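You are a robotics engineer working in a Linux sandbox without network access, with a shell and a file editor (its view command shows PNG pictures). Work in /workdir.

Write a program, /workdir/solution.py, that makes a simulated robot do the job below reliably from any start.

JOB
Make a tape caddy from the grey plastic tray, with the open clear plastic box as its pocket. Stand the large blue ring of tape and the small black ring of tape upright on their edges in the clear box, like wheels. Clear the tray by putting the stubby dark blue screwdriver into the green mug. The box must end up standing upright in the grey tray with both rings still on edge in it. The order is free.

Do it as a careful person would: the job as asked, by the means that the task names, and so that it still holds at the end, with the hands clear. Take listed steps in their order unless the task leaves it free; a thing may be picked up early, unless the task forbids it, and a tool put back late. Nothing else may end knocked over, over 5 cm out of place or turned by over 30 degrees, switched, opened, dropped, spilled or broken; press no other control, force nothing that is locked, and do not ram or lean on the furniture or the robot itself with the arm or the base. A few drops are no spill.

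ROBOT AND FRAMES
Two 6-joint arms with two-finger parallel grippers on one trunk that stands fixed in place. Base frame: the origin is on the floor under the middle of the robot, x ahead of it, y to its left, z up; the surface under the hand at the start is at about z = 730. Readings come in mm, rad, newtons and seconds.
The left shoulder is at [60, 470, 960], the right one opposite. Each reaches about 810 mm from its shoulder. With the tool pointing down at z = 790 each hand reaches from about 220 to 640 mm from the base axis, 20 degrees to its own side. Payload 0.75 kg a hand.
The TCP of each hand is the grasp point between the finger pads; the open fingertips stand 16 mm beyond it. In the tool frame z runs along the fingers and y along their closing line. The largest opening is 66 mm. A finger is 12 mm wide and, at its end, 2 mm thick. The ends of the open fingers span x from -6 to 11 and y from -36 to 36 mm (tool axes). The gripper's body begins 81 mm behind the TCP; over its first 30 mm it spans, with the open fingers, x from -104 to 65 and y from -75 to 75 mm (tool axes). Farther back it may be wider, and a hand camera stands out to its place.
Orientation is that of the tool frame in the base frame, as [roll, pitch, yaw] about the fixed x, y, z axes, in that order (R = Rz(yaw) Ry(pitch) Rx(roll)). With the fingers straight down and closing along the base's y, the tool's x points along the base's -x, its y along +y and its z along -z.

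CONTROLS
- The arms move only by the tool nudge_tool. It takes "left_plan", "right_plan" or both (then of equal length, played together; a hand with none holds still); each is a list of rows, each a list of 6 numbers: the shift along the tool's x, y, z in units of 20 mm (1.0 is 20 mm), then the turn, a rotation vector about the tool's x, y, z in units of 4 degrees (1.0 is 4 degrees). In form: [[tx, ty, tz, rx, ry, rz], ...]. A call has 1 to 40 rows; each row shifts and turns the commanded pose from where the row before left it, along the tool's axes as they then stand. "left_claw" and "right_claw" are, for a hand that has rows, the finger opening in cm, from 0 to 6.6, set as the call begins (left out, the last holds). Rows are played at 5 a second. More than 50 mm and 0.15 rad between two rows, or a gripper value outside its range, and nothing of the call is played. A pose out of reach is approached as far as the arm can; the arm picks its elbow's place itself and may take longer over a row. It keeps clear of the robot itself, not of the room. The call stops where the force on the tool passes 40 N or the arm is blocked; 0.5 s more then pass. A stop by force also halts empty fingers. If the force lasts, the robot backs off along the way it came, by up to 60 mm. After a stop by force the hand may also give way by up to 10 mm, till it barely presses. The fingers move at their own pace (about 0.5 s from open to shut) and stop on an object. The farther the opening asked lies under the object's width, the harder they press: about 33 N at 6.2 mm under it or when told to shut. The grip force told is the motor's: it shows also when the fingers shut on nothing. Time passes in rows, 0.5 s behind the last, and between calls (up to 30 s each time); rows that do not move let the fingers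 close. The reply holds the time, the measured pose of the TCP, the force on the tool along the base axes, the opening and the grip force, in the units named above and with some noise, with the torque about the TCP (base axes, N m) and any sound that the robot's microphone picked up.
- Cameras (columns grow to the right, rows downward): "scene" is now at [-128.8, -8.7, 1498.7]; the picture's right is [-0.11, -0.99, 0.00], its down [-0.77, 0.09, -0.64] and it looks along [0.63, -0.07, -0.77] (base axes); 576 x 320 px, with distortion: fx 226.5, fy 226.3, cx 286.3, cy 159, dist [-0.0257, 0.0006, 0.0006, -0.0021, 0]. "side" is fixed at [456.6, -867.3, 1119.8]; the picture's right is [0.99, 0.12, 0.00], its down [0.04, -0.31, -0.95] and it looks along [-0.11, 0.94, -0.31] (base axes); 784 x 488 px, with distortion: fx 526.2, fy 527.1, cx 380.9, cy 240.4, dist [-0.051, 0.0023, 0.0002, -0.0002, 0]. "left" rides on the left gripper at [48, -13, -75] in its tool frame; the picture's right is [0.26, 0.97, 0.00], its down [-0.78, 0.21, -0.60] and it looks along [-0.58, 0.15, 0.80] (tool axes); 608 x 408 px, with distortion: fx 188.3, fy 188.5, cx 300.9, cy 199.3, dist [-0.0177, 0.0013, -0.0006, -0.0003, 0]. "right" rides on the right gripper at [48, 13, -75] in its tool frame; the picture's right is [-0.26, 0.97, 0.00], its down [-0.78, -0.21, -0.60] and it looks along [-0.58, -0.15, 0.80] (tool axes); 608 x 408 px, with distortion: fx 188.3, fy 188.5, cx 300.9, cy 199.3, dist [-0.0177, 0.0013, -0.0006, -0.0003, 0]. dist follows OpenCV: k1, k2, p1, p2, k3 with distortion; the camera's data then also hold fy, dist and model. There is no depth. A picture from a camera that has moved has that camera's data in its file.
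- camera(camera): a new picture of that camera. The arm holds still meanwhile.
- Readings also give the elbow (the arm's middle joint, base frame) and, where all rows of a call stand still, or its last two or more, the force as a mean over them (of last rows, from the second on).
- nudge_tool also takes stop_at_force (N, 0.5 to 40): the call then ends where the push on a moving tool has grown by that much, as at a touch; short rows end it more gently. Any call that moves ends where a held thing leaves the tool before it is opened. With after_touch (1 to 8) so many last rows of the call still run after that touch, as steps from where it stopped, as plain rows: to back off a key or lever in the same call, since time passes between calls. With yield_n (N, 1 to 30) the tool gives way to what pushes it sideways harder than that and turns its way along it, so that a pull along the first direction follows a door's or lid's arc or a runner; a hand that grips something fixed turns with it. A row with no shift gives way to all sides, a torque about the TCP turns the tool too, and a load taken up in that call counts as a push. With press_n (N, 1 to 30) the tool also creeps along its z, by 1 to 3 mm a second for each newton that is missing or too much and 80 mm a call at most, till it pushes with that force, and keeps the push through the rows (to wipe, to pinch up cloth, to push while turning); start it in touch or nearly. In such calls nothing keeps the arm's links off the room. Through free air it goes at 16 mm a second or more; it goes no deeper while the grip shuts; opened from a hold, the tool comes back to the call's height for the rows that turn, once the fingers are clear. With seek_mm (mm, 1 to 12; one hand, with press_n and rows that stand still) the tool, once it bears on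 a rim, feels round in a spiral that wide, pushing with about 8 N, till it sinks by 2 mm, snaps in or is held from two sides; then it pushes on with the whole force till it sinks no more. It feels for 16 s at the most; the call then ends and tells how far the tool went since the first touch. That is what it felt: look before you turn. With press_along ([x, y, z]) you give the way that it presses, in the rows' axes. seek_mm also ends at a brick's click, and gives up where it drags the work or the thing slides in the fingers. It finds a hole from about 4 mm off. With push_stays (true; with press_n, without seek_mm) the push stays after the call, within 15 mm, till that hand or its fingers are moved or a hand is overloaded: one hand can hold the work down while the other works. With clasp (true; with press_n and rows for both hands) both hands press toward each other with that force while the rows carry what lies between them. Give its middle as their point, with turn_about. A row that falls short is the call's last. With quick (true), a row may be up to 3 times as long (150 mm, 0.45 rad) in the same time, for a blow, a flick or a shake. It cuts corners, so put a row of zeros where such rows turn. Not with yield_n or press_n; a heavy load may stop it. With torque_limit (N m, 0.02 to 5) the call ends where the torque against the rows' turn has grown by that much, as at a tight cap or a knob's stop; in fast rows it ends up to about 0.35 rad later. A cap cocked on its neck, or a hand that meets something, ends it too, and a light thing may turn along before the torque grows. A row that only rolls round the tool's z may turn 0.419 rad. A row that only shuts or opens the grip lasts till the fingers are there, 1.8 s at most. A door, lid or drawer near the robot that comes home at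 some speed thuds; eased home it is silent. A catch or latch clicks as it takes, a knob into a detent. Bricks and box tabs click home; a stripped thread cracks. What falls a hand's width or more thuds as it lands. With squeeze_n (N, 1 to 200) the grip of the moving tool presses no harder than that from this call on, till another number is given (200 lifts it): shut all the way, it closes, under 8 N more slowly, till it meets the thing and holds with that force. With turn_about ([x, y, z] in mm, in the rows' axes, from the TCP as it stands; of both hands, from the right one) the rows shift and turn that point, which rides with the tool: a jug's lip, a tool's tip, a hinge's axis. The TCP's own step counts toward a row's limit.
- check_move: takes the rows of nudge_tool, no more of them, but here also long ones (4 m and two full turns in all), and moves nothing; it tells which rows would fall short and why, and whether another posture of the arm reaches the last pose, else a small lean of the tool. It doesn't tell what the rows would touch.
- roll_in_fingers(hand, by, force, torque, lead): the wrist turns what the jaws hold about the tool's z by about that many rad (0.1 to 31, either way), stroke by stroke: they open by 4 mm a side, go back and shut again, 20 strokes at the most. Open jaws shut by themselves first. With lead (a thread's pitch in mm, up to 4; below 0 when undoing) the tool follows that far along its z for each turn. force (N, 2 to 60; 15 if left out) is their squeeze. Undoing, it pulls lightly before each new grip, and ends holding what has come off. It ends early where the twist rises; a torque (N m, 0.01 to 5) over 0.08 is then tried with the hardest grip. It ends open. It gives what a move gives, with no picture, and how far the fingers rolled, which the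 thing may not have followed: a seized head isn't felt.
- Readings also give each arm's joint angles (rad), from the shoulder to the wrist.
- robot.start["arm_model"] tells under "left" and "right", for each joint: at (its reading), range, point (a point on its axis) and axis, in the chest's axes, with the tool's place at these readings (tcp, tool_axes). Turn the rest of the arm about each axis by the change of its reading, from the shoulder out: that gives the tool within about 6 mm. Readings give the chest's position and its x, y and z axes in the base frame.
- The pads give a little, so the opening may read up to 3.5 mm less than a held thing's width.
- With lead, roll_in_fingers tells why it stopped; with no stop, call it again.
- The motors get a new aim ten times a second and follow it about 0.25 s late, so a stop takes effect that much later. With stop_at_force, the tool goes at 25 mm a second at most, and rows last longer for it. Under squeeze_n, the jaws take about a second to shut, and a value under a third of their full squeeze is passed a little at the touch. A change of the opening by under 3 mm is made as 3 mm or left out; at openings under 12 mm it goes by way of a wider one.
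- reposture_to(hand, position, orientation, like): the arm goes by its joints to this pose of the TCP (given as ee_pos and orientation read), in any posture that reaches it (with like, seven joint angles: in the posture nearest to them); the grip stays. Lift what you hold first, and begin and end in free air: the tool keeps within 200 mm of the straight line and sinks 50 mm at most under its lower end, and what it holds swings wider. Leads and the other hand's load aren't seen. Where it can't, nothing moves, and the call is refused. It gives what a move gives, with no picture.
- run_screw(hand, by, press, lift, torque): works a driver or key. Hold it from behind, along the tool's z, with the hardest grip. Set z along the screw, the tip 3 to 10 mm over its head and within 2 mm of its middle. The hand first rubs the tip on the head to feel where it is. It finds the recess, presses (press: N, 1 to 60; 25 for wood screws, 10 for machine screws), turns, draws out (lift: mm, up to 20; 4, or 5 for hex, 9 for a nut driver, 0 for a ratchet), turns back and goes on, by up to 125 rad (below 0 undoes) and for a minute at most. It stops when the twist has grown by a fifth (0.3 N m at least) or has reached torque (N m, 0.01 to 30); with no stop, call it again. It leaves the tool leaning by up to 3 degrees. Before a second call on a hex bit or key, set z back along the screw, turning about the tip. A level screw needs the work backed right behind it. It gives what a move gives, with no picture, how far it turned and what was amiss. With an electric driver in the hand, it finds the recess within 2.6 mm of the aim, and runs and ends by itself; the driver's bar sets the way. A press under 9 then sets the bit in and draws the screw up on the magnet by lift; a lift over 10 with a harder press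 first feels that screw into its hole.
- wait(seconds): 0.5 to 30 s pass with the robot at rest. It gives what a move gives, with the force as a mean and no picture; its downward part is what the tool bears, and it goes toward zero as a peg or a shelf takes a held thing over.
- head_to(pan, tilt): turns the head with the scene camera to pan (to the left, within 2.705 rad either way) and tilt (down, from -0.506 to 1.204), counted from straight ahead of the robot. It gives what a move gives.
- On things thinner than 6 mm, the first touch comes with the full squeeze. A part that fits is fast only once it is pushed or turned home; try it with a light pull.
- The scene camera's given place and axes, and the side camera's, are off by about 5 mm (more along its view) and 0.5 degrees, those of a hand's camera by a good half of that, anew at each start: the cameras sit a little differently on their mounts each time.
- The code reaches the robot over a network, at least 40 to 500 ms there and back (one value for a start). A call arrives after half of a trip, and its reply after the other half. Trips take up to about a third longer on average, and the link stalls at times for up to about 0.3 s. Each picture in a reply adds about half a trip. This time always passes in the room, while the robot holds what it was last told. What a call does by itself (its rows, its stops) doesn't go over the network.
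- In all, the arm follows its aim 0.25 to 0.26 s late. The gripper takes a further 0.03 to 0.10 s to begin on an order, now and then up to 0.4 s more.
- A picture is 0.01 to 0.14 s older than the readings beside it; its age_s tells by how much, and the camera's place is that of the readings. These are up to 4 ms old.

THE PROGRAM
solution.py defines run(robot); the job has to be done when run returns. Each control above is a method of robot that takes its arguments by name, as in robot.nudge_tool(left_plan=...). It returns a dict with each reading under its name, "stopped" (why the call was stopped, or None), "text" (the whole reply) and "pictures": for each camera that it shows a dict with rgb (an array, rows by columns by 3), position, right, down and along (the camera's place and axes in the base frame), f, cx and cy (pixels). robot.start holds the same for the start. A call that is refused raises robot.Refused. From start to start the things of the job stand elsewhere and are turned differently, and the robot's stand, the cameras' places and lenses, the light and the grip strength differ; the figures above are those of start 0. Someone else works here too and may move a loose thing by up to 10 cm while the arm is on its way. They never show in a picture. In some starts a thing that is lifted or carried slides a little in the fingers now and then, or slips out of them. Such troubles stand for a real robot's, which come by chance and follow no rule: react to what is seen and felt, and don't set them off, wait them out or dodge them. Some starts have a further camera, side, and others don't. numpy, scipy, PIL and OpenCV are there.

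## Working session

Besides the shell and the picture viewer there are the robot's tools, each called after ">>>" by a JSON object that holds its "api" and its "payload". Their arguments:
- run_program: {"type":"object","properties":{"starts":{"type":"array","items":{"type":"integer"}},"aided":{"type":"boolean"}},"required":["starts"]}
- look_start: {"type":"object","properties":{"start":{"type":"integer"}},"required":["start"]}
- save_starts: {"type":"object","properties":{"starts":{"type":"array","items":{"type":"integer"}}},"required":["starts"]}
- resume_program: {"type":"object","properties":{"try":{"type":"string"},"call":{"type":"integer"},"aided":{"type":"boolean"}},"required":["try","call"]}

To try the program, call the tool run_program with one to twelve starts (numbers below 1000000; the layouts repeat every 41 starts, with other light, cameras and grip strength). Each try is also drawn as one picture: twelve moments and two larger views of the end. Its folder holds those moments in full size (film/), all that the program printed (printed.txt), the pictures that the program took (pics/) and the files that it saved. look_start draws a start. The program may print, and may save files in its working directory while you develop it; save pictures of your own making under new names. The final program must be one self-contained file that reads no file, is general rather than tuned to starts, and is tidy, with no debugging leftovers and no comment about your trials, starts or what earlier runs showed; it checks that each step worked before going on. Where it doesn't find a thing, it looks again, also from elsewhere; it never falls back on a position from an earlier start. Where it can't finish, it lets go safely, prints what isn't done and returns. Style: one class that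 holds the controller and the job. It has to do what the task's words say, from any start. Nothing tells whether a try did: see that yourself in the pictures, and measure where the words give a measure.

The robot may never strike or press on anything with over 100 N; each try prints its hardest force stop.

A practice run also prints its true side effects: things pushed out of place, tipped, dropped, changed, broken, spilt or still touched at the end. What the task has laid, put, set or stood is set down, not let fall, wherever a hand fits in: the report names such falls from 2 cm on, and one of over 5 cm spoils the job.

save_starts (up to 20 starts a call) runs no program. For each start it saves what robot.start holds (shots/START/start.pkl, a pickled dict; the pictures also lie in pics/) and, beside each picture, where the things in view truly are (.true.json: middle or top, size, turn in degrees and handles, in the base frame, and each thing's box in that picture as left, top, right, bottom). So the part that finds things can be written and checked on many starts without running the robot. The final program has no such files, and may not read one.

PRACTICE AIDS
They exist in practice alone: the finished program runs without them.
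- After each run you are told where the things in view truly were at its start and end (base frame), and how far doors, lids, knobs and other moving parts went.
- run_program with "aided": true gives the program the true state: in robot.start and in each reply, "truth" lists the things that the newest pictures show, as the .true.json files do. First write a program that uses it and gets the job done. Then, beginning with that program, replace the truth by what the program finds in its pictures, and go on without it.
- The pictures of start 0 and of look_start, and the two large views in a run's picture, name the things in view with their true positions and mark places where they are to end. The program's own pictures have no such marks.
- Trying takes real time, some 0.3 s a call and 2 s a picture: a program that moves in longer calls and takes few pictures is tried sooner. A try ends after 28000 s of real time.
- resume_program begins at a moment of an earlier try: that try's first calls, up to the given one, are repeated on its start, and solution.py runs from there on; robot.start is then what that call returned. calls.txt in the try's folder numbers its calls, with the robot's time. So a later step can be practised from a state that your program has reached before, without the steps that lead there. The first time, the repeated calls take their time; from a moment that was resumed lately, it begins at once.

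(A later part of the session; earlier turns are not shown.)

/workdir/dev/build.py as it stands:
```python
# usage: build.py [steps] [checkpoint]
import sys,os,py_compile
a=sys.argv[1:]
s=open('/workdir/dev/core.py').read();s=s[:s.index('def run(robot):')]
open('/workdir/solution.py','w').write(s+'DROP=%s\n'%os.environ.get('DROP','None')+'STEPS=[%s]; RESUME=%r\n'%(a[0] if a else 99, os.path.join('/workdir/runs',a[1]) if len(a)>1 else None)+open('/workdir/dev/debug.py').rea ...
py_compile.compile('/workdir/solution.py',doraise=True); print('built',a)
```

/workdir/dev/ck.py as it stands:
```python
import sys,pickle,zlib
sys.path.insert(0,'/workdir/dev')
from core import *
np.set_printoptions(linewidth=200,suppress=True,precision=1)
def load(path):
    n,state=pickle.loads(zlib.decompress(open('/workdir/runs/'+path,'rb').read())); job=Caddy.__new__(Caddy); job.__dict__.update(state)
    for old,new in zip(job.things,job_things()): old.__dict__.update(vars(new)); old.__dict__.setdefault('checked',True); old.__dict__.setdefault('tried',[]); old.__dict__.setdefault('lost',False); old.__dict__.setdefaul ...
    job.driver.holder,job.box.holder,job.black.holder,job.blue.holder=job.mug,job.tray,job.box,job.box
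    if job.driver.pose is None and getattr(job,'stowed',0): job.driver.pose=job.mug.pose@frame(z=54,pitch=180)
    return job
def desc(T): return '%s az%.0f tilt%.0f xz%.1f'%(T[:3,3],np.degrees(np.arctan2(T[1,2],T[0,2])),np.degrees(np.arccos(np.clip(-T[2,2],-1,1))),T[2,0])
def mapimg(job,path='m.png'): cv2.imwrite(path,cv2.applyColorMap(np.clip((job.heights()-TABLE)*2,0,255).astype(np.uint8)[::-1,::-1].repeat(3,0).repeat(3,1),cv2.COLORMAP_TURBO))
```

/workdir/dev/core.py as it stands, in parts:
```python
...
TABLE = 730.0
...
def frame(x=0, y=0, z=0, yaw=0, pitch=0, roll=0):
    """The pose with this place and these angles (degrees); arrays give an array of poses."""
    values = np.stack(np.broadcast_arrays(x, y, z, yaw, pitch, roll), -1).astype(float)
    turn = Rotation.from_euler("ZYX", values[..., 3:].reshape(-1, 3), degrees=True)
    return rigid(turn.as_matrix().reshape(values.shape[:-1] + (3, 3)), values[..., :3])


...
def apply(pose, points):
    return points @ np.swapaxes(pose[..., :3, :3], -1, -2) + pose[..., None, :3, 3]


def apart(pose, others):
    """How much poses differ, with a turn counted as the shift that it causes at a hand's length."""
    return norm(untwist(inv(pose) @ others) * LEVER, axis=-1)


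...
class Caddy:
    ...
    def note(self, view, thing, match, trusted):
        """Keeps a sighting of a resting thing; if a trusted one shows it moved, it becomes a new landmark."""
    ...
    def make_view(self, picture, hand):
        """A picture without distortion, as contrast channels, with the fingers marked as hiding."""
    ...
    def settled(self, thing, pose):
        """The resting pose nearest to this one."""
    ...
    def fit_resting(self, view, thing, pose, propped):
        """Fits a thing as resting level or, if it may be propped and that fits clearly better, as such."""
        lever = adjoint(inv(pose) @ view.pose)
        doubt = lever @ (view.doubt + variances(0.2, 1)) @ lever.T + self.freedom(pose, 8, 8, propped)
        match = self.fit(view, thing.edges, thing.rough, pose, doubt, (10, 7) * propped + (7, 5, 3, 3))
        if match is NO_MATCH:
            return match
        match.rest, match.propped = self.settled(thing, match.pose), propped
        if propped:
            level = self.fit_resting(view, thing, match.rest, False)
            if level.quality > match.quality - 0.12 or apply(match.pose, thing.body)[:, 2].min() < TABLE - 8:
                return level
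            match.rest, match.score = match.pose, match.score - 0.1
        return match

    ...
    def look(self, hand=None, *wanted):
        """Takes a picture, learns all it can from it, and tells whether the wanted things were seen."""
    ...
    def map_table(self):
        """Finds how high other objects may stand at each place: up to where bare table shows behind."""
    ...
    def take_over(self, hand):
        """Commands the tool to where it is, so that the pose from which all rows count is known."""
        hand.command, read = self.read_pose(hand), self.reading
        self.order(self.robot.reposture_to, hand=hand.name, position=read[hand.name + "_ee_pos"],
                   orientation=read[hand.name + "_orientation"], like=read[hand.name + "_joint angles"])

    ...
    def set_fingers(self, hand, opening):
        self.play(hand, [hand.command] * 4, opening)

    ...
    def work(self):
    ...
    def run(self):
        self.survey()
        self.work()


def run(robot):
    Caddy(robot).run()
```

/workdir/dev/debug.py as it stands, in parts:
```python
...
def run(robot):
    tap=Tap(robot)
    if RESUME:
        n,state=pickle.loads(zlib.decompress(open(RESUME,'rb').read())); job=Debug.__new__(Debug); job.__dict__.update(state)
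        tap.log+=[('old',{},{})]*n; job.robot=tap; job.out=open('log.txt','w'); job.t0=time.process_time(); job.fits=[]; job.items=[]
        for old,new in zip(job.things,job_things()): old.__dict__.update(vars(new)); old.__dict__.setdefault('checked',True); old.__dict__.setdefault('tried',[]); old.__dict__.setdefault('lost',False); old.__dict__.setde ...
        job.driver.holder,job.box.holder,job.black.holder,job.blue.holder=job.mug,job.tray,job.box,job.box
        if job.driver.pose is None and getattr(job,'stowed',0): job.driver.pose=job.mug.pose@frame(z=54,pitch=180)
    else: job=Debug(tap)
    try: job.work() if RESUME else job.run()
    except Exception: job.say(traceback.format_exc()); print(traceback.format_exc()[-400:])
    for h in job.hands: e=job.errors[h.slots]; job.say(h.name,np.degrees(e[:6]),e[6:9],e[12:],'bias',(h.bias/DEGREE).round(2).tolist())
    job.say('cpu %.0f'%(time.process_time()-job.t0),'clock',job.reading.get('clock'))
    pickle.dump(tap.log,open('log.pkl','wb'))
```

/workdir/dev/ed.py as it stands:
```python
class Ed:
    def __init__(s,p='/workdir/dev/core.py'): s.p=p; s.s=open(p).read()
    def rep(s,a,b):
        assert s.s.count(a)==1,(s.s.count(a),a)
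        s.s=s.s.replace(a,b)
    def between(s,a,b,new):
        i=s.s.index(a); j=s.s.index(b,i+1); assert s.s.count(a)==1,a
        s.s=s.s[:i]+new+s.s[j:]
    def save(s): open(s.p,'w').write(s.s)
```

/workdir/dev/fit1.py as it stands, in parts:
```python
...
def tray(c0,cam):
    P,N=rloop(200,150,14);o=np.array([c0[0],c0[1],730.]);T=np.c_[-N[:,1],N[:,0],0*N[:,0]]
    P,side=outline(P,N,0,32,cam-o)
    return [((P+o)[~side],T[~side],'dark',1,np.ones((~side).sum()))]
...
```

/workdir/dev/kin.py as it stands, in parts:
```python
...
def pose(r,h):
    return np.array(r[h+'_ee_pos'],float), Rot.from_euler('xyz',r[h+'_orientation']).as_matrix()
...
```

>>> {"api": "save_starts", "payload": {"starts": [336,337,338,339,340,341,342,343,344,345,346,347,348,349,350,351]}}

```text
shots/336: start.pkl, pics/000_scene.true.json, pics/000_right.true.json, pics/000_left.true.json, pics/000_side.true.json
shots/337: start.pkl, pics/000_scene.true.json, pics/000_right.true.json, pics/000_left.true.json, pics/000_side.true.json
shots/338: start.pkl, pics/000_scene.true.json, pics/000_right.true.json, pics/000_left.true.json, pics/000_side.true.json
shots/339: start.pkl, pics/000_scene.true.json, pics/000_right.true.json, pics/000_left.true.json, pics/000_side.true.json
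shots/340: start.pkl, pics/000_scene.true.json, pics/000_right.true.json, pics/000_left.true.json, pics/000_side.true.json
shots/341: start.pkl, pics/000_scene.true.json, pics/000_right.true.json, pics/000_left.true.json, pics/000_side.true.json
shots/342: start.pkl, pics/000_scene.true.json, pics/000_right.true.json, pics/000_left.true.json, pics/000_side.true.json
shots/343: start.pkl, pics/000_scene.true.json, pics/000_right.true.json, pics/000_left.true.json, pics/000_side.true.json
shots/344: start.pkl, pics/000_scene.true.json, pics/000_right.true.json, pics/000_left.true.json, pics/000_side.true.json
shots/345: start.pkl, pics/000_scene.true.json, pics/000_right.true.json, pics/000_left.true.json, pics/000_side.true.json
shots/346: start.pkl, pics/000_scene.true.json, pics/000_right.true.json, pics/000_left.true.json, pics/000_side.true.json
shots/347: start.pkl, pics/000_scene.true.json, pics/000_right.true.json, pics/000_left.true.json, pics/000_side.true.json
shots/348: start.pkl, pics/000_scene.true.json, pics/000_right.true.json, pics/000_left.true.json, pics/000_side.true.json
shots/349: start.pkl, pics/000_scene.true.json, pics/000_right.true.json, pics/000_left.true.json, pics/000_side.true.json
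shots/350: start.pkl, pics/000_scene.true.json, pics/000_right.true.json, pics/000_left.true.json, pics/000_side.true.json
shots/351: start.pkl, pics/000_scene.true.json, pics/000_right.true.json, pics/000_left.true.json, pics/000_side.true.json
```

```bash
cd /workdir/dev; cat > fp.py <<'EOF'
import sys,glob,json,cv2,pickle,os,copy,time
from ck import *
from types import SimpleNamespace as NS
for s in sys.argv[1:]:
    d=glob.glob('/workdir/runs/05[67]_start%s/'%s)[0]
    def pic(n):
        p=json.load(open(d+'pics/'+n+'.json')); p['rgb']=cv2.imread(d+'pics/'+n+'.png')[...,::-1].copy(); return p
    job=Caddy(NS(start=pickle.load(open('/workdir/shots/%s/start.pkl'%s,'rb'))))
    cnt={t.name:[0,0] for t in job.things}; note=job.note; txt=[]
    def nt(v,th,m,tr):
        note(v,th,m,tr)
        if tr and v.hand:
            cnt[th.name][0]+=1; cnt[th.name][1]+=m.propped
            if m.propped: txt.append('%s %s q%.2f off%.0f'%(n,th.name,m.quality,apart(m.rest,job.settled(th,m.rest))))
    job.note=nt; t0=time.time()
    for k,f in enumerate(sorted(glob.glob(d+'pics/*.png'))[4:4+12]):
        n=os.path.basename(f)[:-4]
        h={'scene':None,'left':job.left,'right':job.right}[n[4:]]
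        job.reading={'left_width':66,'right_width':66}
        job.take=lambda hand=None:job.make_view(pic(n),hand)
        for t in (job.driver,job.blue,job.black): t.may_lean=k>2
        job.look(h,*(job.things if k==0 else [job.driver] if k>=8 and h is job.right else []))
    print(s,{k[:3]:v for k,v in cnt.items()},txt,'%.0fs'%(time.time()-t0),flush=True)
EOF
export OMP_NUM_THREADS=1 OPENBLAS_NUM_THREADS=1; python3 fp.py 336 337 338 339 340 341 342 343 > /tmp/a.txt & python3 fp.py 344 345 346 347 348 349 350 351 > /tmp/b.txt; wait; cat /tmp/a.txt /tmp/b.txt
```

```text
336 {'tra': [3, 0], 'blu': [3, 0], 'bla': [5, 0], 'mug': [0, 0], 'scr': [2, 0], 'box': [3, 0]} [] 11s
337 {'tra': [3, 0], 'blu': [6, 0], 'bla': [3, 0], 'mug': [2, 0], 'scr': [3, 1], 'box': [2, 0]} ['041_right screwdriver q0.85 off12'] 12s
338 {'tra': [4, 0], 'blu': [6, 0], 'bla': [3, 0], 'mug': [2, 0], 'scr': [4, 0], 'box': [2, 0]} [] 12s
339 {'tra': [3, 0], 'blu': [5, 0], 'bla': [3, 0], 'mug': [2, 0], 'scr': [3, 1], 'box': [3, 0]} ['045_right screwdriver q0.88 off12'] 11s
340 {'tra': [3, 0], 'blu': [5, 0], 'bla': [2, 0], 'mug': [2, 0], 'scr': [3, 0], 'box': [2, 0]} [] 12s
341 {'tra': [4, 0], 'blu': [8, 0], 'bla': [4, 0], 'mug': [3, 0], 'scr': [4, 1], 'box': [2, 0]} ['043_right screwdriver q0.88 off14'] 13s
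342 {'tra': [2, 0], 'blu': [3, 0], 'bla': [4, 0], 'mug': [0, 0], 'scr': [3, 0], 'box': [1, 0]} [] 12s
343 {'tra': [5, 0], 'blu': [5, 0], 'bla': [5, 0], 'mug': [2, 0], 'scr': [5, 1], 'box': [2, 0]} ['029_right screwdriver q0.92 off20'] 14s
344 {'tra': [4, 0], 'blu': [6, 0], 'bla': [3, 0], 'mug': [0, 0], 'scr': [4, 0], 'box': [3, 0]} [] 14s
345 {'tra': [3, 0], 'blu': [6, 0], 'bla': [3, 0], 'mug': [2, 0], 'scr': [3, 0], 'box': [3, 0]} [] 11s
346 {'tra': [3, 0], 'blu': [5, 0], 'bla': [5, 0], 'mug': [2, 0], 'scr': [4, 0], 'box': [4, 0]} [] 13s
347 {'tra': [3, 0], 'blu': [6, 0], 'bla': [5, 0], 'mug': [2, 0], 'scr': [3, 0], 'box': [2, 0]} [] 12s
348 {'tra': [5, 0], 'blu': [7, 0], 'bla': [4, 0], 'mug': [2, 0], 'scr': [5, 2], 'box': [3, 0]} ['027_right screwdriver q0.79 off23', '030_right screwdriver q0.86 off16'] 12s
349 {'tra': [4, 0], 'blu': [6, 0], 'bla': [4, 0], 'mug': [3, 0], 'scr': [4, 1], 'box': [2, 0]} ['027_right screwdriver q0.85 off19'] 11s
350 {'tra': [3, 0], 'blu': [5, 0], 'bla': [2, 0], 'mug': [2, 0], 'scr': [3, 0], 'box': [5, 0]} [] 14s
351 {'tra': [6, 0], 'blu': [6, 0], 'bla': [3, 0], 'mug': [2, 0], 'scr': [6, 2], 'box': [6, 0]} ['030_right screwdriver q0.83 off8', '038_right screwdriver q0.91 off13'] 14s
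```

```bash
cd /workdir/dev; cat > e3.py <<'EOF'
from ed import Ed
e=Ed('core.py')
e.rep('''            if level.quality > match.quality - 0.12 or apply(match.pose, thing.body)[:, 2].min() < TABLE - 8:
                return level
''','''            sunken = apply(match.pose, thing.body)[:, 2].min() < TABLE - 8
            if level.quality > match.quality - 0.12 or apart(match.pose, match.rest) < 18 or sunken:
                return level
''')
e.save()
EOF
python3 e3.py; python3 rp2.py new | head -8; cat > mk.py <<'EOF'
import pickle,zlib
from ck import *
st=pickle.load(open('/tmp/j051.pkl','rb'))
job=Caddy.__new__(Caddy); job.__dict__.update(st)
job.driver.pose=frame(545,-170,750.5)@frame(pitch=90); job.driver.tried=[np.eye(4)]; job.driver.unplanned=True
job.tray.checked=job.mug.checked=True
for t in job.things: print(t.name,t.pose[:3,3],t.checked,t.may_lean)
job.map_table()
open('/workdir/runs/057_start354/ck040.pkl','wb').write(zlib.compress(pickle.dumps((40,job.__dict__))))
EOF
python3 mk.py; sed -n 36,44p ../runs/057_start354/calls.txt
python3 - <<'EOF'
s=open('/workdir/dev/debug.py').read()
if 'RETAKE' not in s:
    s=s.replace("    try: job.work() if RESUME else job.run()","    if RESUME and 'left_ee_pos' not in job.reading: # RETAKE\n        job.reading=robot.start\n        for h in job.hands: job.take_over(h)\n        job.set_fingers(job.right,66)\n    try: job.work() if RESUME else job.run()")
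    open('/workdir/dev/debug.py','w').write(s)
EOF
python3 build.py 4 057_start354/ck040.pkl
```

```text
043_right True [ 613.5 -199.   750.2] az0 el0 False True tray [ 612.6 -199.4  729.8]
045_right True [ 613.5 -198.9  750.2] az0 el0 False True tray [ 612.6 -199.5  729.9]
058_right True [ 522.9 -151.   750.5] az-9 el0 False True tray [ 612.9 -199.4  729.8]
062_right True [ 524.  -149.5  759.6] az-1 el-16 True True tray [ 613.1 -199.6  729.8]
068_right True [ 522.5 -149.5  763.5] az-1 el-18 True True tray [ 613.1 -199.6  729.8]
079_right True [ 522.4 -150.   763.6] az-1 el-18 True True tray [ 613.2 -199.8  729.7]
081_right True [ 522.2 -150.   763.8] az-2 el-18 True True tray [ 612.9 -199.6  729.6]
084_right True [ 522.3 -150.   764.1] az-2 el-18 True True tray [ 612.9 -199.6  729.6]
tray [ 612.6 -199.5  729.9] True False
blue ring [367.5  51.5 742.7] True False
black ring [ 498.1 -354.5  739.6] True False
mug [559.2 261.8 730. ] True False
screwdriver [ 545.  -170.   750.5] False True
box [ 355.4 -331.5  730.1] True False
36 109.6 s nudge_tool
37 111.4 s nudge_tool
38 111.5 s camera
39 116.3 s nudge_tool
40 118.8 s nudge_tool
41 127.5 s nudge_tool
42 129.7 s nudge_tool
43 129.8 s camera
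44 141.7 s nudge_tool
built ['4', '057_start354/ck040.pkl']
```

>>> {"api": "resume_program", "payload": {"try": "057_start354", "call": 40, "aided": true}}

```text
start 354: the program ran to its end; ended at 339 s after 86 calls; force stops 0; side effects: none; picture: runs/060_start354/film.png
truly, at the start (base frame, mm): masking tape middle [365.0, 49.0, 742.0], turned 19.0 degrees; spares box top [353.0, -333.0, 734.0], turned 179.0 degrees; insulating tape middle [495.0, -355.0, 739.0], turned 17.0 degrees; stubby screwdriver middle [610.0, -200.0, 750.0], turned 180.0 degrees; mug middle [553.0, 276.0, 777.0], turned 97.0 degrees; spares box middle [353.0, -333.0, 760.0], turned 179.0 degrees; ball tray top [610.0, -200.0, 734.0], turned -90.0 degrees; sponge middle [545.0, 80.0, 746.0]; ball tube cap middle [660.0, 20.0, 868.0], turned 180.0 degrees; ball tube middle [660.0, 20.0, 797.0], turned 180.0 degrees
truly, at the end (base frame, mm): masking tape middle [365.0, 49.0, 742.0], turned 19.0 degrees; spares box top [606.0, -198.0, 738.0], turned -6.0 degrees; insulating tape middle [495.0, -355.0, 739.0], turned 17.0 degrees; stubby screwdriver middle [558.0, 269.0, 782.0], turned 74.0 degrees; mug middle [553.0, 275.0, 777.0], turned 98.0 degrees; spares box middle [606.0, -198.0, 764.0], turned -6.0 degrees; ball tray top [608.0, -199.0, 734.0], turned -90.0 degrees; lid middle [350.0, -500.0, 748.0], turned 180.0 degrees
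not done: the black ring is not seen to stand in the box
not done: the blue ring is not seen to stand in the box
```

```bash
cd /workdir/dev; cut -c1-210 ../runs/060_start354/log.txt | head -70
```

```text
 43   fingers 66 66.0 [ 464.8 -117.3  901.5]
 43 STEP screwdriver
 45   travel r [ 561.5 -263.6  915. ] az100 tilt30 xz0.5 err [ 0.6 -0.4 -0.4] q [14 51 52 25 78 88] rows 53 w 66.0
 46 look r ['scr']  tra 0.71/0.7 bla 1.00/1.0 (scr 0.17/1.0) [scr?45 0.82/1.0] scr*^ 0.82/1.0
 46      est [ 521.5 -147.9  759. ] z-axis -1.9 108.3 x-yaw 179.2 | true [520.0, -154.0, 765.0] -175.0 53 [725.0, 805.0]
 46 PLAN screwdriver right table hold 1 cost 2.68 [ 492.8 -147.   774.3] az-2 tilt7 xz0.1 cpu 4
 48   travel r [ 481.8 -146.6  868.6] az-2 tilt7 xz0.1 err [0.6 0.4 2.7] q [  41   49   60  -11   66 -134] rows 60 w 66.0
 49 look r ['scr']  bla 0.99/0.8 [scr?45 0.78/1.0] scr^ 0.78/1.0
 49      est [ 522.1 -148.9  761.7] z-axis -1.9 107.2 x-yaw 177.1 | true [520.0, -154.0, 765.0] -175.0 53 [725.0, 805.0]
 51   glide r [ 487.6 -147.7  816. ] az-2 tilt8 xz0.1 err [-0.7 -0.3  0.3] [ 0.1 -0.2  0.2] n2 F [ 5.3  4.  -5.9] w 66.0
 52 look r ['scr']  [scr?45 0.70/0.8] scr^ 0.76/1.0
 52      est [ 522.2 -149.1  762.9] z-axis -1.7 107.1 x-yaw 176.6 | true [520.0, -154.0, 765.0] -175.0 53 [725.0, 805.0]
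 54   glide r [ 489.5 -148.2  803.3] az-2 tilt8 xz0.1 err [0.1 0.2 0.5] [0.2 0.  0.1] n2 F [-3.9 -3.1  3.8] w 36.0
 55   glide r [ 493.1 -148.3  777.6] az-2 tilt8 xz0.1 err [-0.9 -0.5  0.1] [0.  0.1 0.3] n1 F [-11.2  -9.6   4.7] w 36.0
 56   fingers 0 4.5 [ 493.1 -149.   777.6]
 57   glide r [ 493.1 -149.   812.6] az-3 tilt8 xz0.1 err [-0.4  0.2 -3.7] [ 0.2 -0.1  0.1] n1 F [-1.5 -1.5 -9.2] w 4.8
 58 look r []  HELD 0.70/0.6 n43 rot[ 0.3  6.9 -1.1] sh[ 1.   0.  -1.7] w4.8
 58      est [ 522.8 -150.6  798.8] z-axis -0.9 100.1 x-yaw 179.7 | true [519.0, -156.0, 795.0] -175.0 62 [755.0, 835.0]
 59   travel r [377.8 -77.6 780.7] az-46 tilt18 xz0.3 err [-1.3  1.2 -1.3] q [ 60  59  63 -25  65 -63] rows 18 w 4.8
 60 look r []  HELD 0.76/0.7 n1 rot[ -0.1 -14.8   0.1] sh[-0.7  0.   0.5] w4.8
 60      est [397.6 -98.9 767.5] z-axis -45.2 104.6 x-yaw 135.0 | true [394.0, -104.0, 769.0] 140.0 64 [731.0, 806.0]
 61   travel r [377.1 -76.9 779.8] az-46 tilt33 xz0.5 err [-0.  -0.4  1.2] q [ 65  63  58 -38  74 -55] rows 8 w 4.8
 62 look r []  HELD 0.68/0.8 n1 rot[ 0.1 -0.8 -0.1] sh[ 0.3  0.1 -0.6] w4.8
 62      est [ 399.4 -101.4  777.7] z-axis -44.9 91.0 x-yaw 146.4 | true [395.0, -106.0, 779.0] 140.0 61 [752.0, 806.0]
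 63   glide r [377.2 -76.7 756.1] az-46 tilt34 xz0.6 err [ 0.2  0.9 -0.2] [-0.1 -0.2 -0.2] n1 F [ -8.4 -17.3   6.1] w 4.8
 64   glide r [377.2 -76.7 748.1] az-46 tilt34 xz0.6 err [-0.8  1.3 -0.8] [ 0.1 -0.1 -0.1] n1 F [ -6.4 -14.9   6.2] w 4.8
 65   fingers 10.8 11.0 [376.4 -75.6 747. ]
 66   fingers 16 16.0 [376.6 -75.5 747. ]
 67   glide r [376.6 -75.5 802. ] az-46 tilt34 xz0.6 err [-0.3 -0.4  0.8] [-0.4  0.1 -0.2] n1 F [ 1.5  2.8 -7.9] w 16.0
 68   glide r [364.9 -63.6 847. ] az-46 tilt34 xz0.6 err [2.  1.2 1.6] [0.5 0.1 0.2] n1 F [ 0.6 -1.3 -8. ] w 66.0
 69 look r ['scr']  (tra 0.48/0.3) blu 0.99/0.7 scr* 0.81/1.0
 69      est [ 395.7 -101.8  746.5] z-axis -50.1 90.0 x-yaw 42.9 | true [391.0, -107.0, 744.0] 136.0 78 [718.0, 771.0]
 70   glide r [367.2 -62.6 908.5] az-45 tilt34 xz0.6 err [-1.5 -0.   0.5] [-0.  -0.1 -0.1] n1 F [-1.2 -1.5 -8.9] w 66.0
 70 STEP screwdriver
 70 PLAN screwdriver left final hold 1 cost 2.77 [374.7 -76.8 751.4] az-50 tilt30 xz0.5 cpu 13
 71   travel r [ 280. -500. 1080.] az0 tilt0 xz-0.0 err [ 1.5  0.4 -1.7] q [ -5 -14 100  -6  95  -3] rows 31 w 66.0
 73   travel l [344.2 -40.4 833.7] az-50 tilt30 xz0.5 err [0.1 0.  0.1] q [-63  50  72  13  31 157] rows 53 w 66.0
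 74 look l ['scr']  blu 1.00/0.4 [scr?45 0.73/1.0] scr* 0.73/1.0
 74      est [ 397.7 -102.5  746.5] z-axis -51.0 90.0 x-yaw 25.9 | true [391.0, -107.0, 744.0] 136.0 78 [718.0, 771.0]
 75   glide l [364.6 -61.7 786.1] az-51 tilt30 xz0.5 err [ 0.6  0.2 -0.2] [ 0.   0.1 -0.2] n1 F [-9.2 16.6  5.2] w 66.0
 76 look l ['scr']  blu 1.00/0.4 [scr?45 0.76/1.0] scr* 0.76/1.0
 76      est [ 398.  -102.7  746.5] z-axis -51.2 90.0 x-yaw 15.8 | true [391.0, -107.0, 744.0] 136.0 78 [718.0, 771.0]
 77   glide l [369.5 -67.1 773.9] az-51 tilt30 xz0.5 err [-0.7  1.  -0.5] [ 0.  -0.4  0.1] n1 F [-9.7 18.6  4.5] w 36.0
 78   glide l [377.6 -77.3 751.4] az-51 tilt30 xz0.5 err [-0.4  1.  -0.3] [-0.2  0.   0.2] n1 F [-9.3 17.9  6.2] w 36.0
 79   fingers 0 4.8 [377.8 -77.2 751.3]
 80   glide l [377.8 -77.2 786.3] az-52 tilt30 xz0.5 err [-0.2  0.5 -1.2] [ 0.  -0.2 -0.3] n1 F [ 10.4 -17.9  -9.5] w 4.8
 81 look l []  HELD 0.70/0.7 n1 rot[-0.7  0.8  1.1] sh[ 2.5 -0.4  1.1] w4.8
 81      est [ 398.6 -104.8  780.7] z-axis -52.3 89.3 x-yaw -84.6 | true [391.0, -107.0, 778.0] 136.0 79 [752.0, 805.0]
 84   travel l [566.1 274.7 932.5] az59 tilt43 xz-0.7 err [-1.8 -0.6 -5.7] q [ -36   54   49   42   85 -104] rows 88 w 4.8
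 85 look l ['mug']  HELD 0.70/0.6 n43 rot[1.2 7.7 0.1] sh[-5.6  0.9  6.1] w4.8 [mug?45 0.00/0.0]
 85      est [559.  261.3 730. ] z-axis -157.9 0.0 x-yaw -6.1 | true [553.0, 276.0, 777.0] 97.0 0 [730.0, 825.0]
 85      est [562.3 272.2 891.6] z-axis -120.2 154.0 x-yaw 58.8 | true [558.0, 268.0, 892.0] 77.0 93 [841.0, 944.0]
 86   travel l [479.9 198.3 900. ] az120 tilt0 xz-0.0 err [ 0.8 -0.5  1.2] q [ -33   45   61    0   75 -153] rows 23 w 4.8
 87 look l ['mug']  HELD 0.75/0.6 n1 rot[-0.9  3.4 -1. ] sh[-0.1  0.1  3.5] w4.8 blu 1.00/1.0 mug 0.82/1.0
 87      est [558.7 261.  730.1] z-axis -175.1 0.0 x-yaw -5.8 | true [553.0, 276.0, 777.0] 97.0 0 [730.0, 825.0]
 87      est [492.8 173.8 874.7] z-axis -60.3 107.7 x-yaw 119.8 | true [489.0, 171.0, 878.0] 127.0 84 [842.0, 915.0]
 88   travel l [564.9 270.6 933.6] az60 tilt46 xz-0.7 err [-1.4 -0.1  2.1] q [ -37   55   48   45   87 -104] rows 24 w 4.8
 89 look l ['mug']  HELD 0.72/0.6 n1 rot[ 0.6 -2.9  0.1] sh[-0.4  0.2 -2.3] w4.8 [mug?45 0.00/0.0]
 89      est [558.7 261.  730.1] z-axis -175.1 0.0 x-yaw -5.8 | true [553.0, 276.0, 777.0] 97.0 0 [730.0, 825.0]
 89      est [563.  271.  899.7] z-axis -118.7 156.5 x-yaw 59.5 | true [558.0, 266.0, 901.0] 79.0 93 [850.0, 953.0]
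 90   glide l [566.  272.  901.9] az60 tilt43 xz-0.7 err [-0.2 -0.9 -0.7] [-0.2  0.2 -0.2] n1 F [ 4.4 -3.2  4.1] w 4.8
 91   glide l [566.  272.  866.9] az60 tilt43 xz-0.7 err [0.6 0.1 0.2] [ 0.   0.2 -0.3] n1 F [ 2.9 -4.   4.4] w 4.8
 92   glide l [566.  272.  831.9] az60 tilt43 xz-0.7 err [-0.3  0.8 -1.1] [-0.3 -0.   0.2] n1 F [0.2 0.6 4.2] w 4.8
 93   glide l [566.  272.  819.9] az60 tilt43 xz-0.7 err [-0.5  0.4 -1.9] [-0.4 -0.2  0.6] n1 F [-11.4   9.    3.6] w 4.8
 94   fingers 10.8 10.8 [565.4 272.4 817.8]
 95   fingers 16 15.5 [565.5 272.5 818. ]
 96   glide l [565.5 272.5 873. ] az61 tilt43 xz-0.7 err [ 0.4 -1.5  0.1] [ 0.2  0.2 -0.2] n1 F [-0.7  2.  -7.9] w 15.8
 97   glide l [555.6 254.6 914.9] az61 tilt43 xz-0.7 err [ 0.3 -0.2  3.1] [ 0.4  0.  -0.2] n1 F [-3.4  3.2 -7.3] w 66.0
 98 look l ['scr']  [scr?45 0.36/0.6]
 98      est [564.  272.3 746.5] z-axis -121.6 90.0 x-yaw 148.4 | true [558.0, 269.0, 782.0] 74.0 91 [731.0, 833.0]
```

```bash
cd /workdir/dev; sed -i 's/for t in (job.driver,job.blue,job.black): t.may_lean/for t in (job.driver,job.blue,job.black,job.box,job.tray,job.mug): t.may_lean/; s/\[4:4+12\]/[4:4+11]/' fp.py; export OMP_NUM_THREADS=1 OPENBLAS_NUM_THREADS=1; python3 fp.py 336 337 338 339 340 341 342 343 > /tmp/a.txt & python3 fp.py 344 345 346 347 348 349 350 351 > /tmp/b.txt; wait; cat /tmp/a.txt /tmp/b.txt
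```

```text
336 {'tra': [3, 0], 'blu': [3, 0], 'bla': [4, 0], 'mug': [0, 0], 'scr': [2, 0], 'box': [3, 0]} [] 11s
337 {'tra': [2, 0], 'blu': [5, 0], 'bla': [3, 0], 'mug': [2, 0], 'scr': [2, 0], 'box': [2, 0]} [] 12s
338 {'tra': [3, 0], 'blu': [6, 0], 'bla': [3, 0], 'mug': [2, 0], 'scr': [3, 0], 'box': [2, 0]} [] 11s
339 {'tra': [2, 0], 'blu': [5, 0], 'bla': [3, 0], 'mug': [2, 0], 'scr': [2, 0], 'box': [3, 0]} [] 11s
340 {'tra': [2, 0], 'blu': [5, 0], 'bla': [2, 0], 'mug': [2, 0], 'scr': [2, 0], 'box': [2, 0]} [] 11s
344 {'tra': [3, 0], 'blu': [6, 0], 'bla': [3, 0], 'mug': [0, 0], 'scr': [3, 0], 'box': [3, 0]} [] 11s
345 {'tra': [2, 0], 'blu': [6, 0], 'bla': [3, 0], 'mug': [2, 0], 'scr': [2, 0], 'box': [3, 0]} [] 11s
346 {'tra': [2, 0], 'blu': [5, 0], 'bla': [5, 0], 'mug': [2, 0], 'scr': [3, 0], 'box': [4, 0]} [] 11s
347 {'tra': [2, 0], 'blu': [6, 0], 'bla': [5, 0], 'mug': [2, 0], 'scr': [2, 0], 'box': [2, 0]} [] 12s
348 {'tra': [4, 0], 'blu': [7, 0], 'bla': [4, 0], 'mug': [2, 0], 'scr': [4, 1], 'box': [3, 0]} ['027_right screwdriver q0.78 off23'] 13s
Traceback (most recent call last):
  File "/workdir/dev/fp.py", line 22, in <module>
    job.look(h,*(job.things if k==0 else [job.driver] if k>=8 and h is job.right else []))
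    ~~~~~~~~^^^^^^^^^^^^^^^^^^^^^^^^^^^^^^^^^^^^^^^^^^^^^^^^^^^^^^^^^^^^^^^^^^^^^^^^^^^^^^
  File "/workdir/dev/core.py", line 703, in look
    seen = self.observe(view, [thing.name for thing in wanted])
  File "/workdir/dev/core.py", line 684, in observe
    match = self.recognise(view, thing, thing.name in wanted)
  File "/workdir/dev/core.py", line 649, in recognise
    other = self.search(view, thing, centre, (45, 45))
  File "/workdir/dev/core.py", line 609, in search
    for attitudes, propped in self.attitudes(thing, thing.may_lean and bool(view.hand)) if len(spots) else []:
                              ^^^^^^^^^^^^^^^^^^^^^^^^^^^^^^^^^^^^^^^^^^^^^^^^^^^^^^^^^^^^^^^^^^^^^^^^^^^^^^^
  File "/workdir/dev/core.py", line 583, in attitudes
    poses = frames(yaw=np.arange(0, 360, 15))[:, None] @ thing.leans
                                                         ^^^^^^^^^^^
AttributeError: 'types.SimpleNamespace' object has no attribute 'leans'
Traceback (most recent call last):
  File "/workdir/dev/fp.py", line 22, in <module>
    job.look(h,*(job.things if k==0 else [job.driver] if k>=8 and h is job.right else []))
    ~~~~~~~~^^^^^^^^^^^^^^^^^^^^^^^^^^^^^^^^^^^^^^^^^^^^^^^^^^^^^^^^^^^^^^^^^^^^^^^^^^^^^^
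  File "/workdir/dev/core.py", line 703, in look
    seen = self.observe(view, [thing.name for thing in wanted])
  File "/workdir/dev/core.py", line 684, in observe
    match = self.recognise(view, thing, thing.name in wanted)
  File "/workdir/dev/core.py", line 649, in recognise
    other = self.search(view, thing, centre, (45, 45))
  File "/workdir/dev/core.py", line 609, in search
    for attitudes, propped in self.attitudes(thing, thing.may_lean and bool(view.hand)) if len(spots) else []:
                              ^^^^^^^^^^^^^^^^^^^^^^^^^^^^^^^^^^^^^^^^^^^^^^^^^^^^^^^^^^^^^^^^^^^^^^^^^^^^^^^
  File "/workdir/dev/core.py", line 583, in attitudes
    poses = frames(yaw=np.arange(0, 360, 15))[:, None] @ thing.leans
                                                         ^^^^^^^^^^^
AttributeError: 'types.SimpleNamespace' object has no attribute 'leans'
```

```bash
cd /workdir/dev; python3 -m py_compile core.py && awk 'length>120' core.py | wc -l && cp core.py /workdir/solution.py && cp core.py bak/core_061.py && diff bak/core_056.py /workdir/solution.py; tail -4 /workdir/solution.py
```

```text
0
241c241
<             thing.carried = thing.checked = thing.lost = thing.propped = thing.unplanned = False
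---
>             thing.carried = thing.checked = thing.lost = thing.may_lean = thing.propped = thing.unplanned = False
332c332
<         for fresh in (thing.mark is None, True):
---
>         for fresh in (thing.mark is None or (match.propped and not thing.mark.propped), True):
337c337
<                 thing.mark = Record(pose=match.rest, slots=slots)
---
>                 thing.mark = Record(pose=match.rest, slots=slots, propped=match.propped)
571c571,572
<             if level.quality > match.quality - 0.12 or apply(match.pose, thing.body)[:, 2].min() < TABLE - 8:
---
>             sunken = apply(match.pose, thing.body)[:, 2].min() < TABLE - 8
>             if level.quality > match.quality - 0.12 or apart(match.pose, match.rest) < 18 or sunken:
608c609
<         for attitudes, propped in self.attitudes(thing, thing.propped and bool(view.hand)) if len(spots) else []:
---
>         for attitudes, propped in self.attitudes(thing, thing.may_lean and bool(view.hand)) if len(spots) else []:
644c645
<             match = self.fit_resting(view, thing, thing.pose, thing.propped and bool(view.hand))
---
>             match = self.fit_resting(view, thing, thing.pose, thing.may_lean and bool(view.hand))
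690c691
<                         thing.checked, thing.lost, thing.propped = True, False, match.propped
---
>                         thing.checked, thing.lost, thing.propped = True, False, thing.mark.propped
764c765
<                 thing.lost, thing.propped = True, bool(thing.tried)
---
>                 thing.lost, thing.may_lean = True, bool(thing.tried)
1158c1159
<         thing.bumps += 1
---
>         thing.bumps, thing.may_lean = thing.bumps + 1, True
1214c1215
<         """Notes that the held thing now rests below the hand."""
---
>         """Notes that the held thing now rests below the hand; after a mishap it may lean on something."""
1217a1219
>         thing.may_lean = thing.unplanned and thing is not self.box


def run(robot):
    Caddy(robot).run()
```

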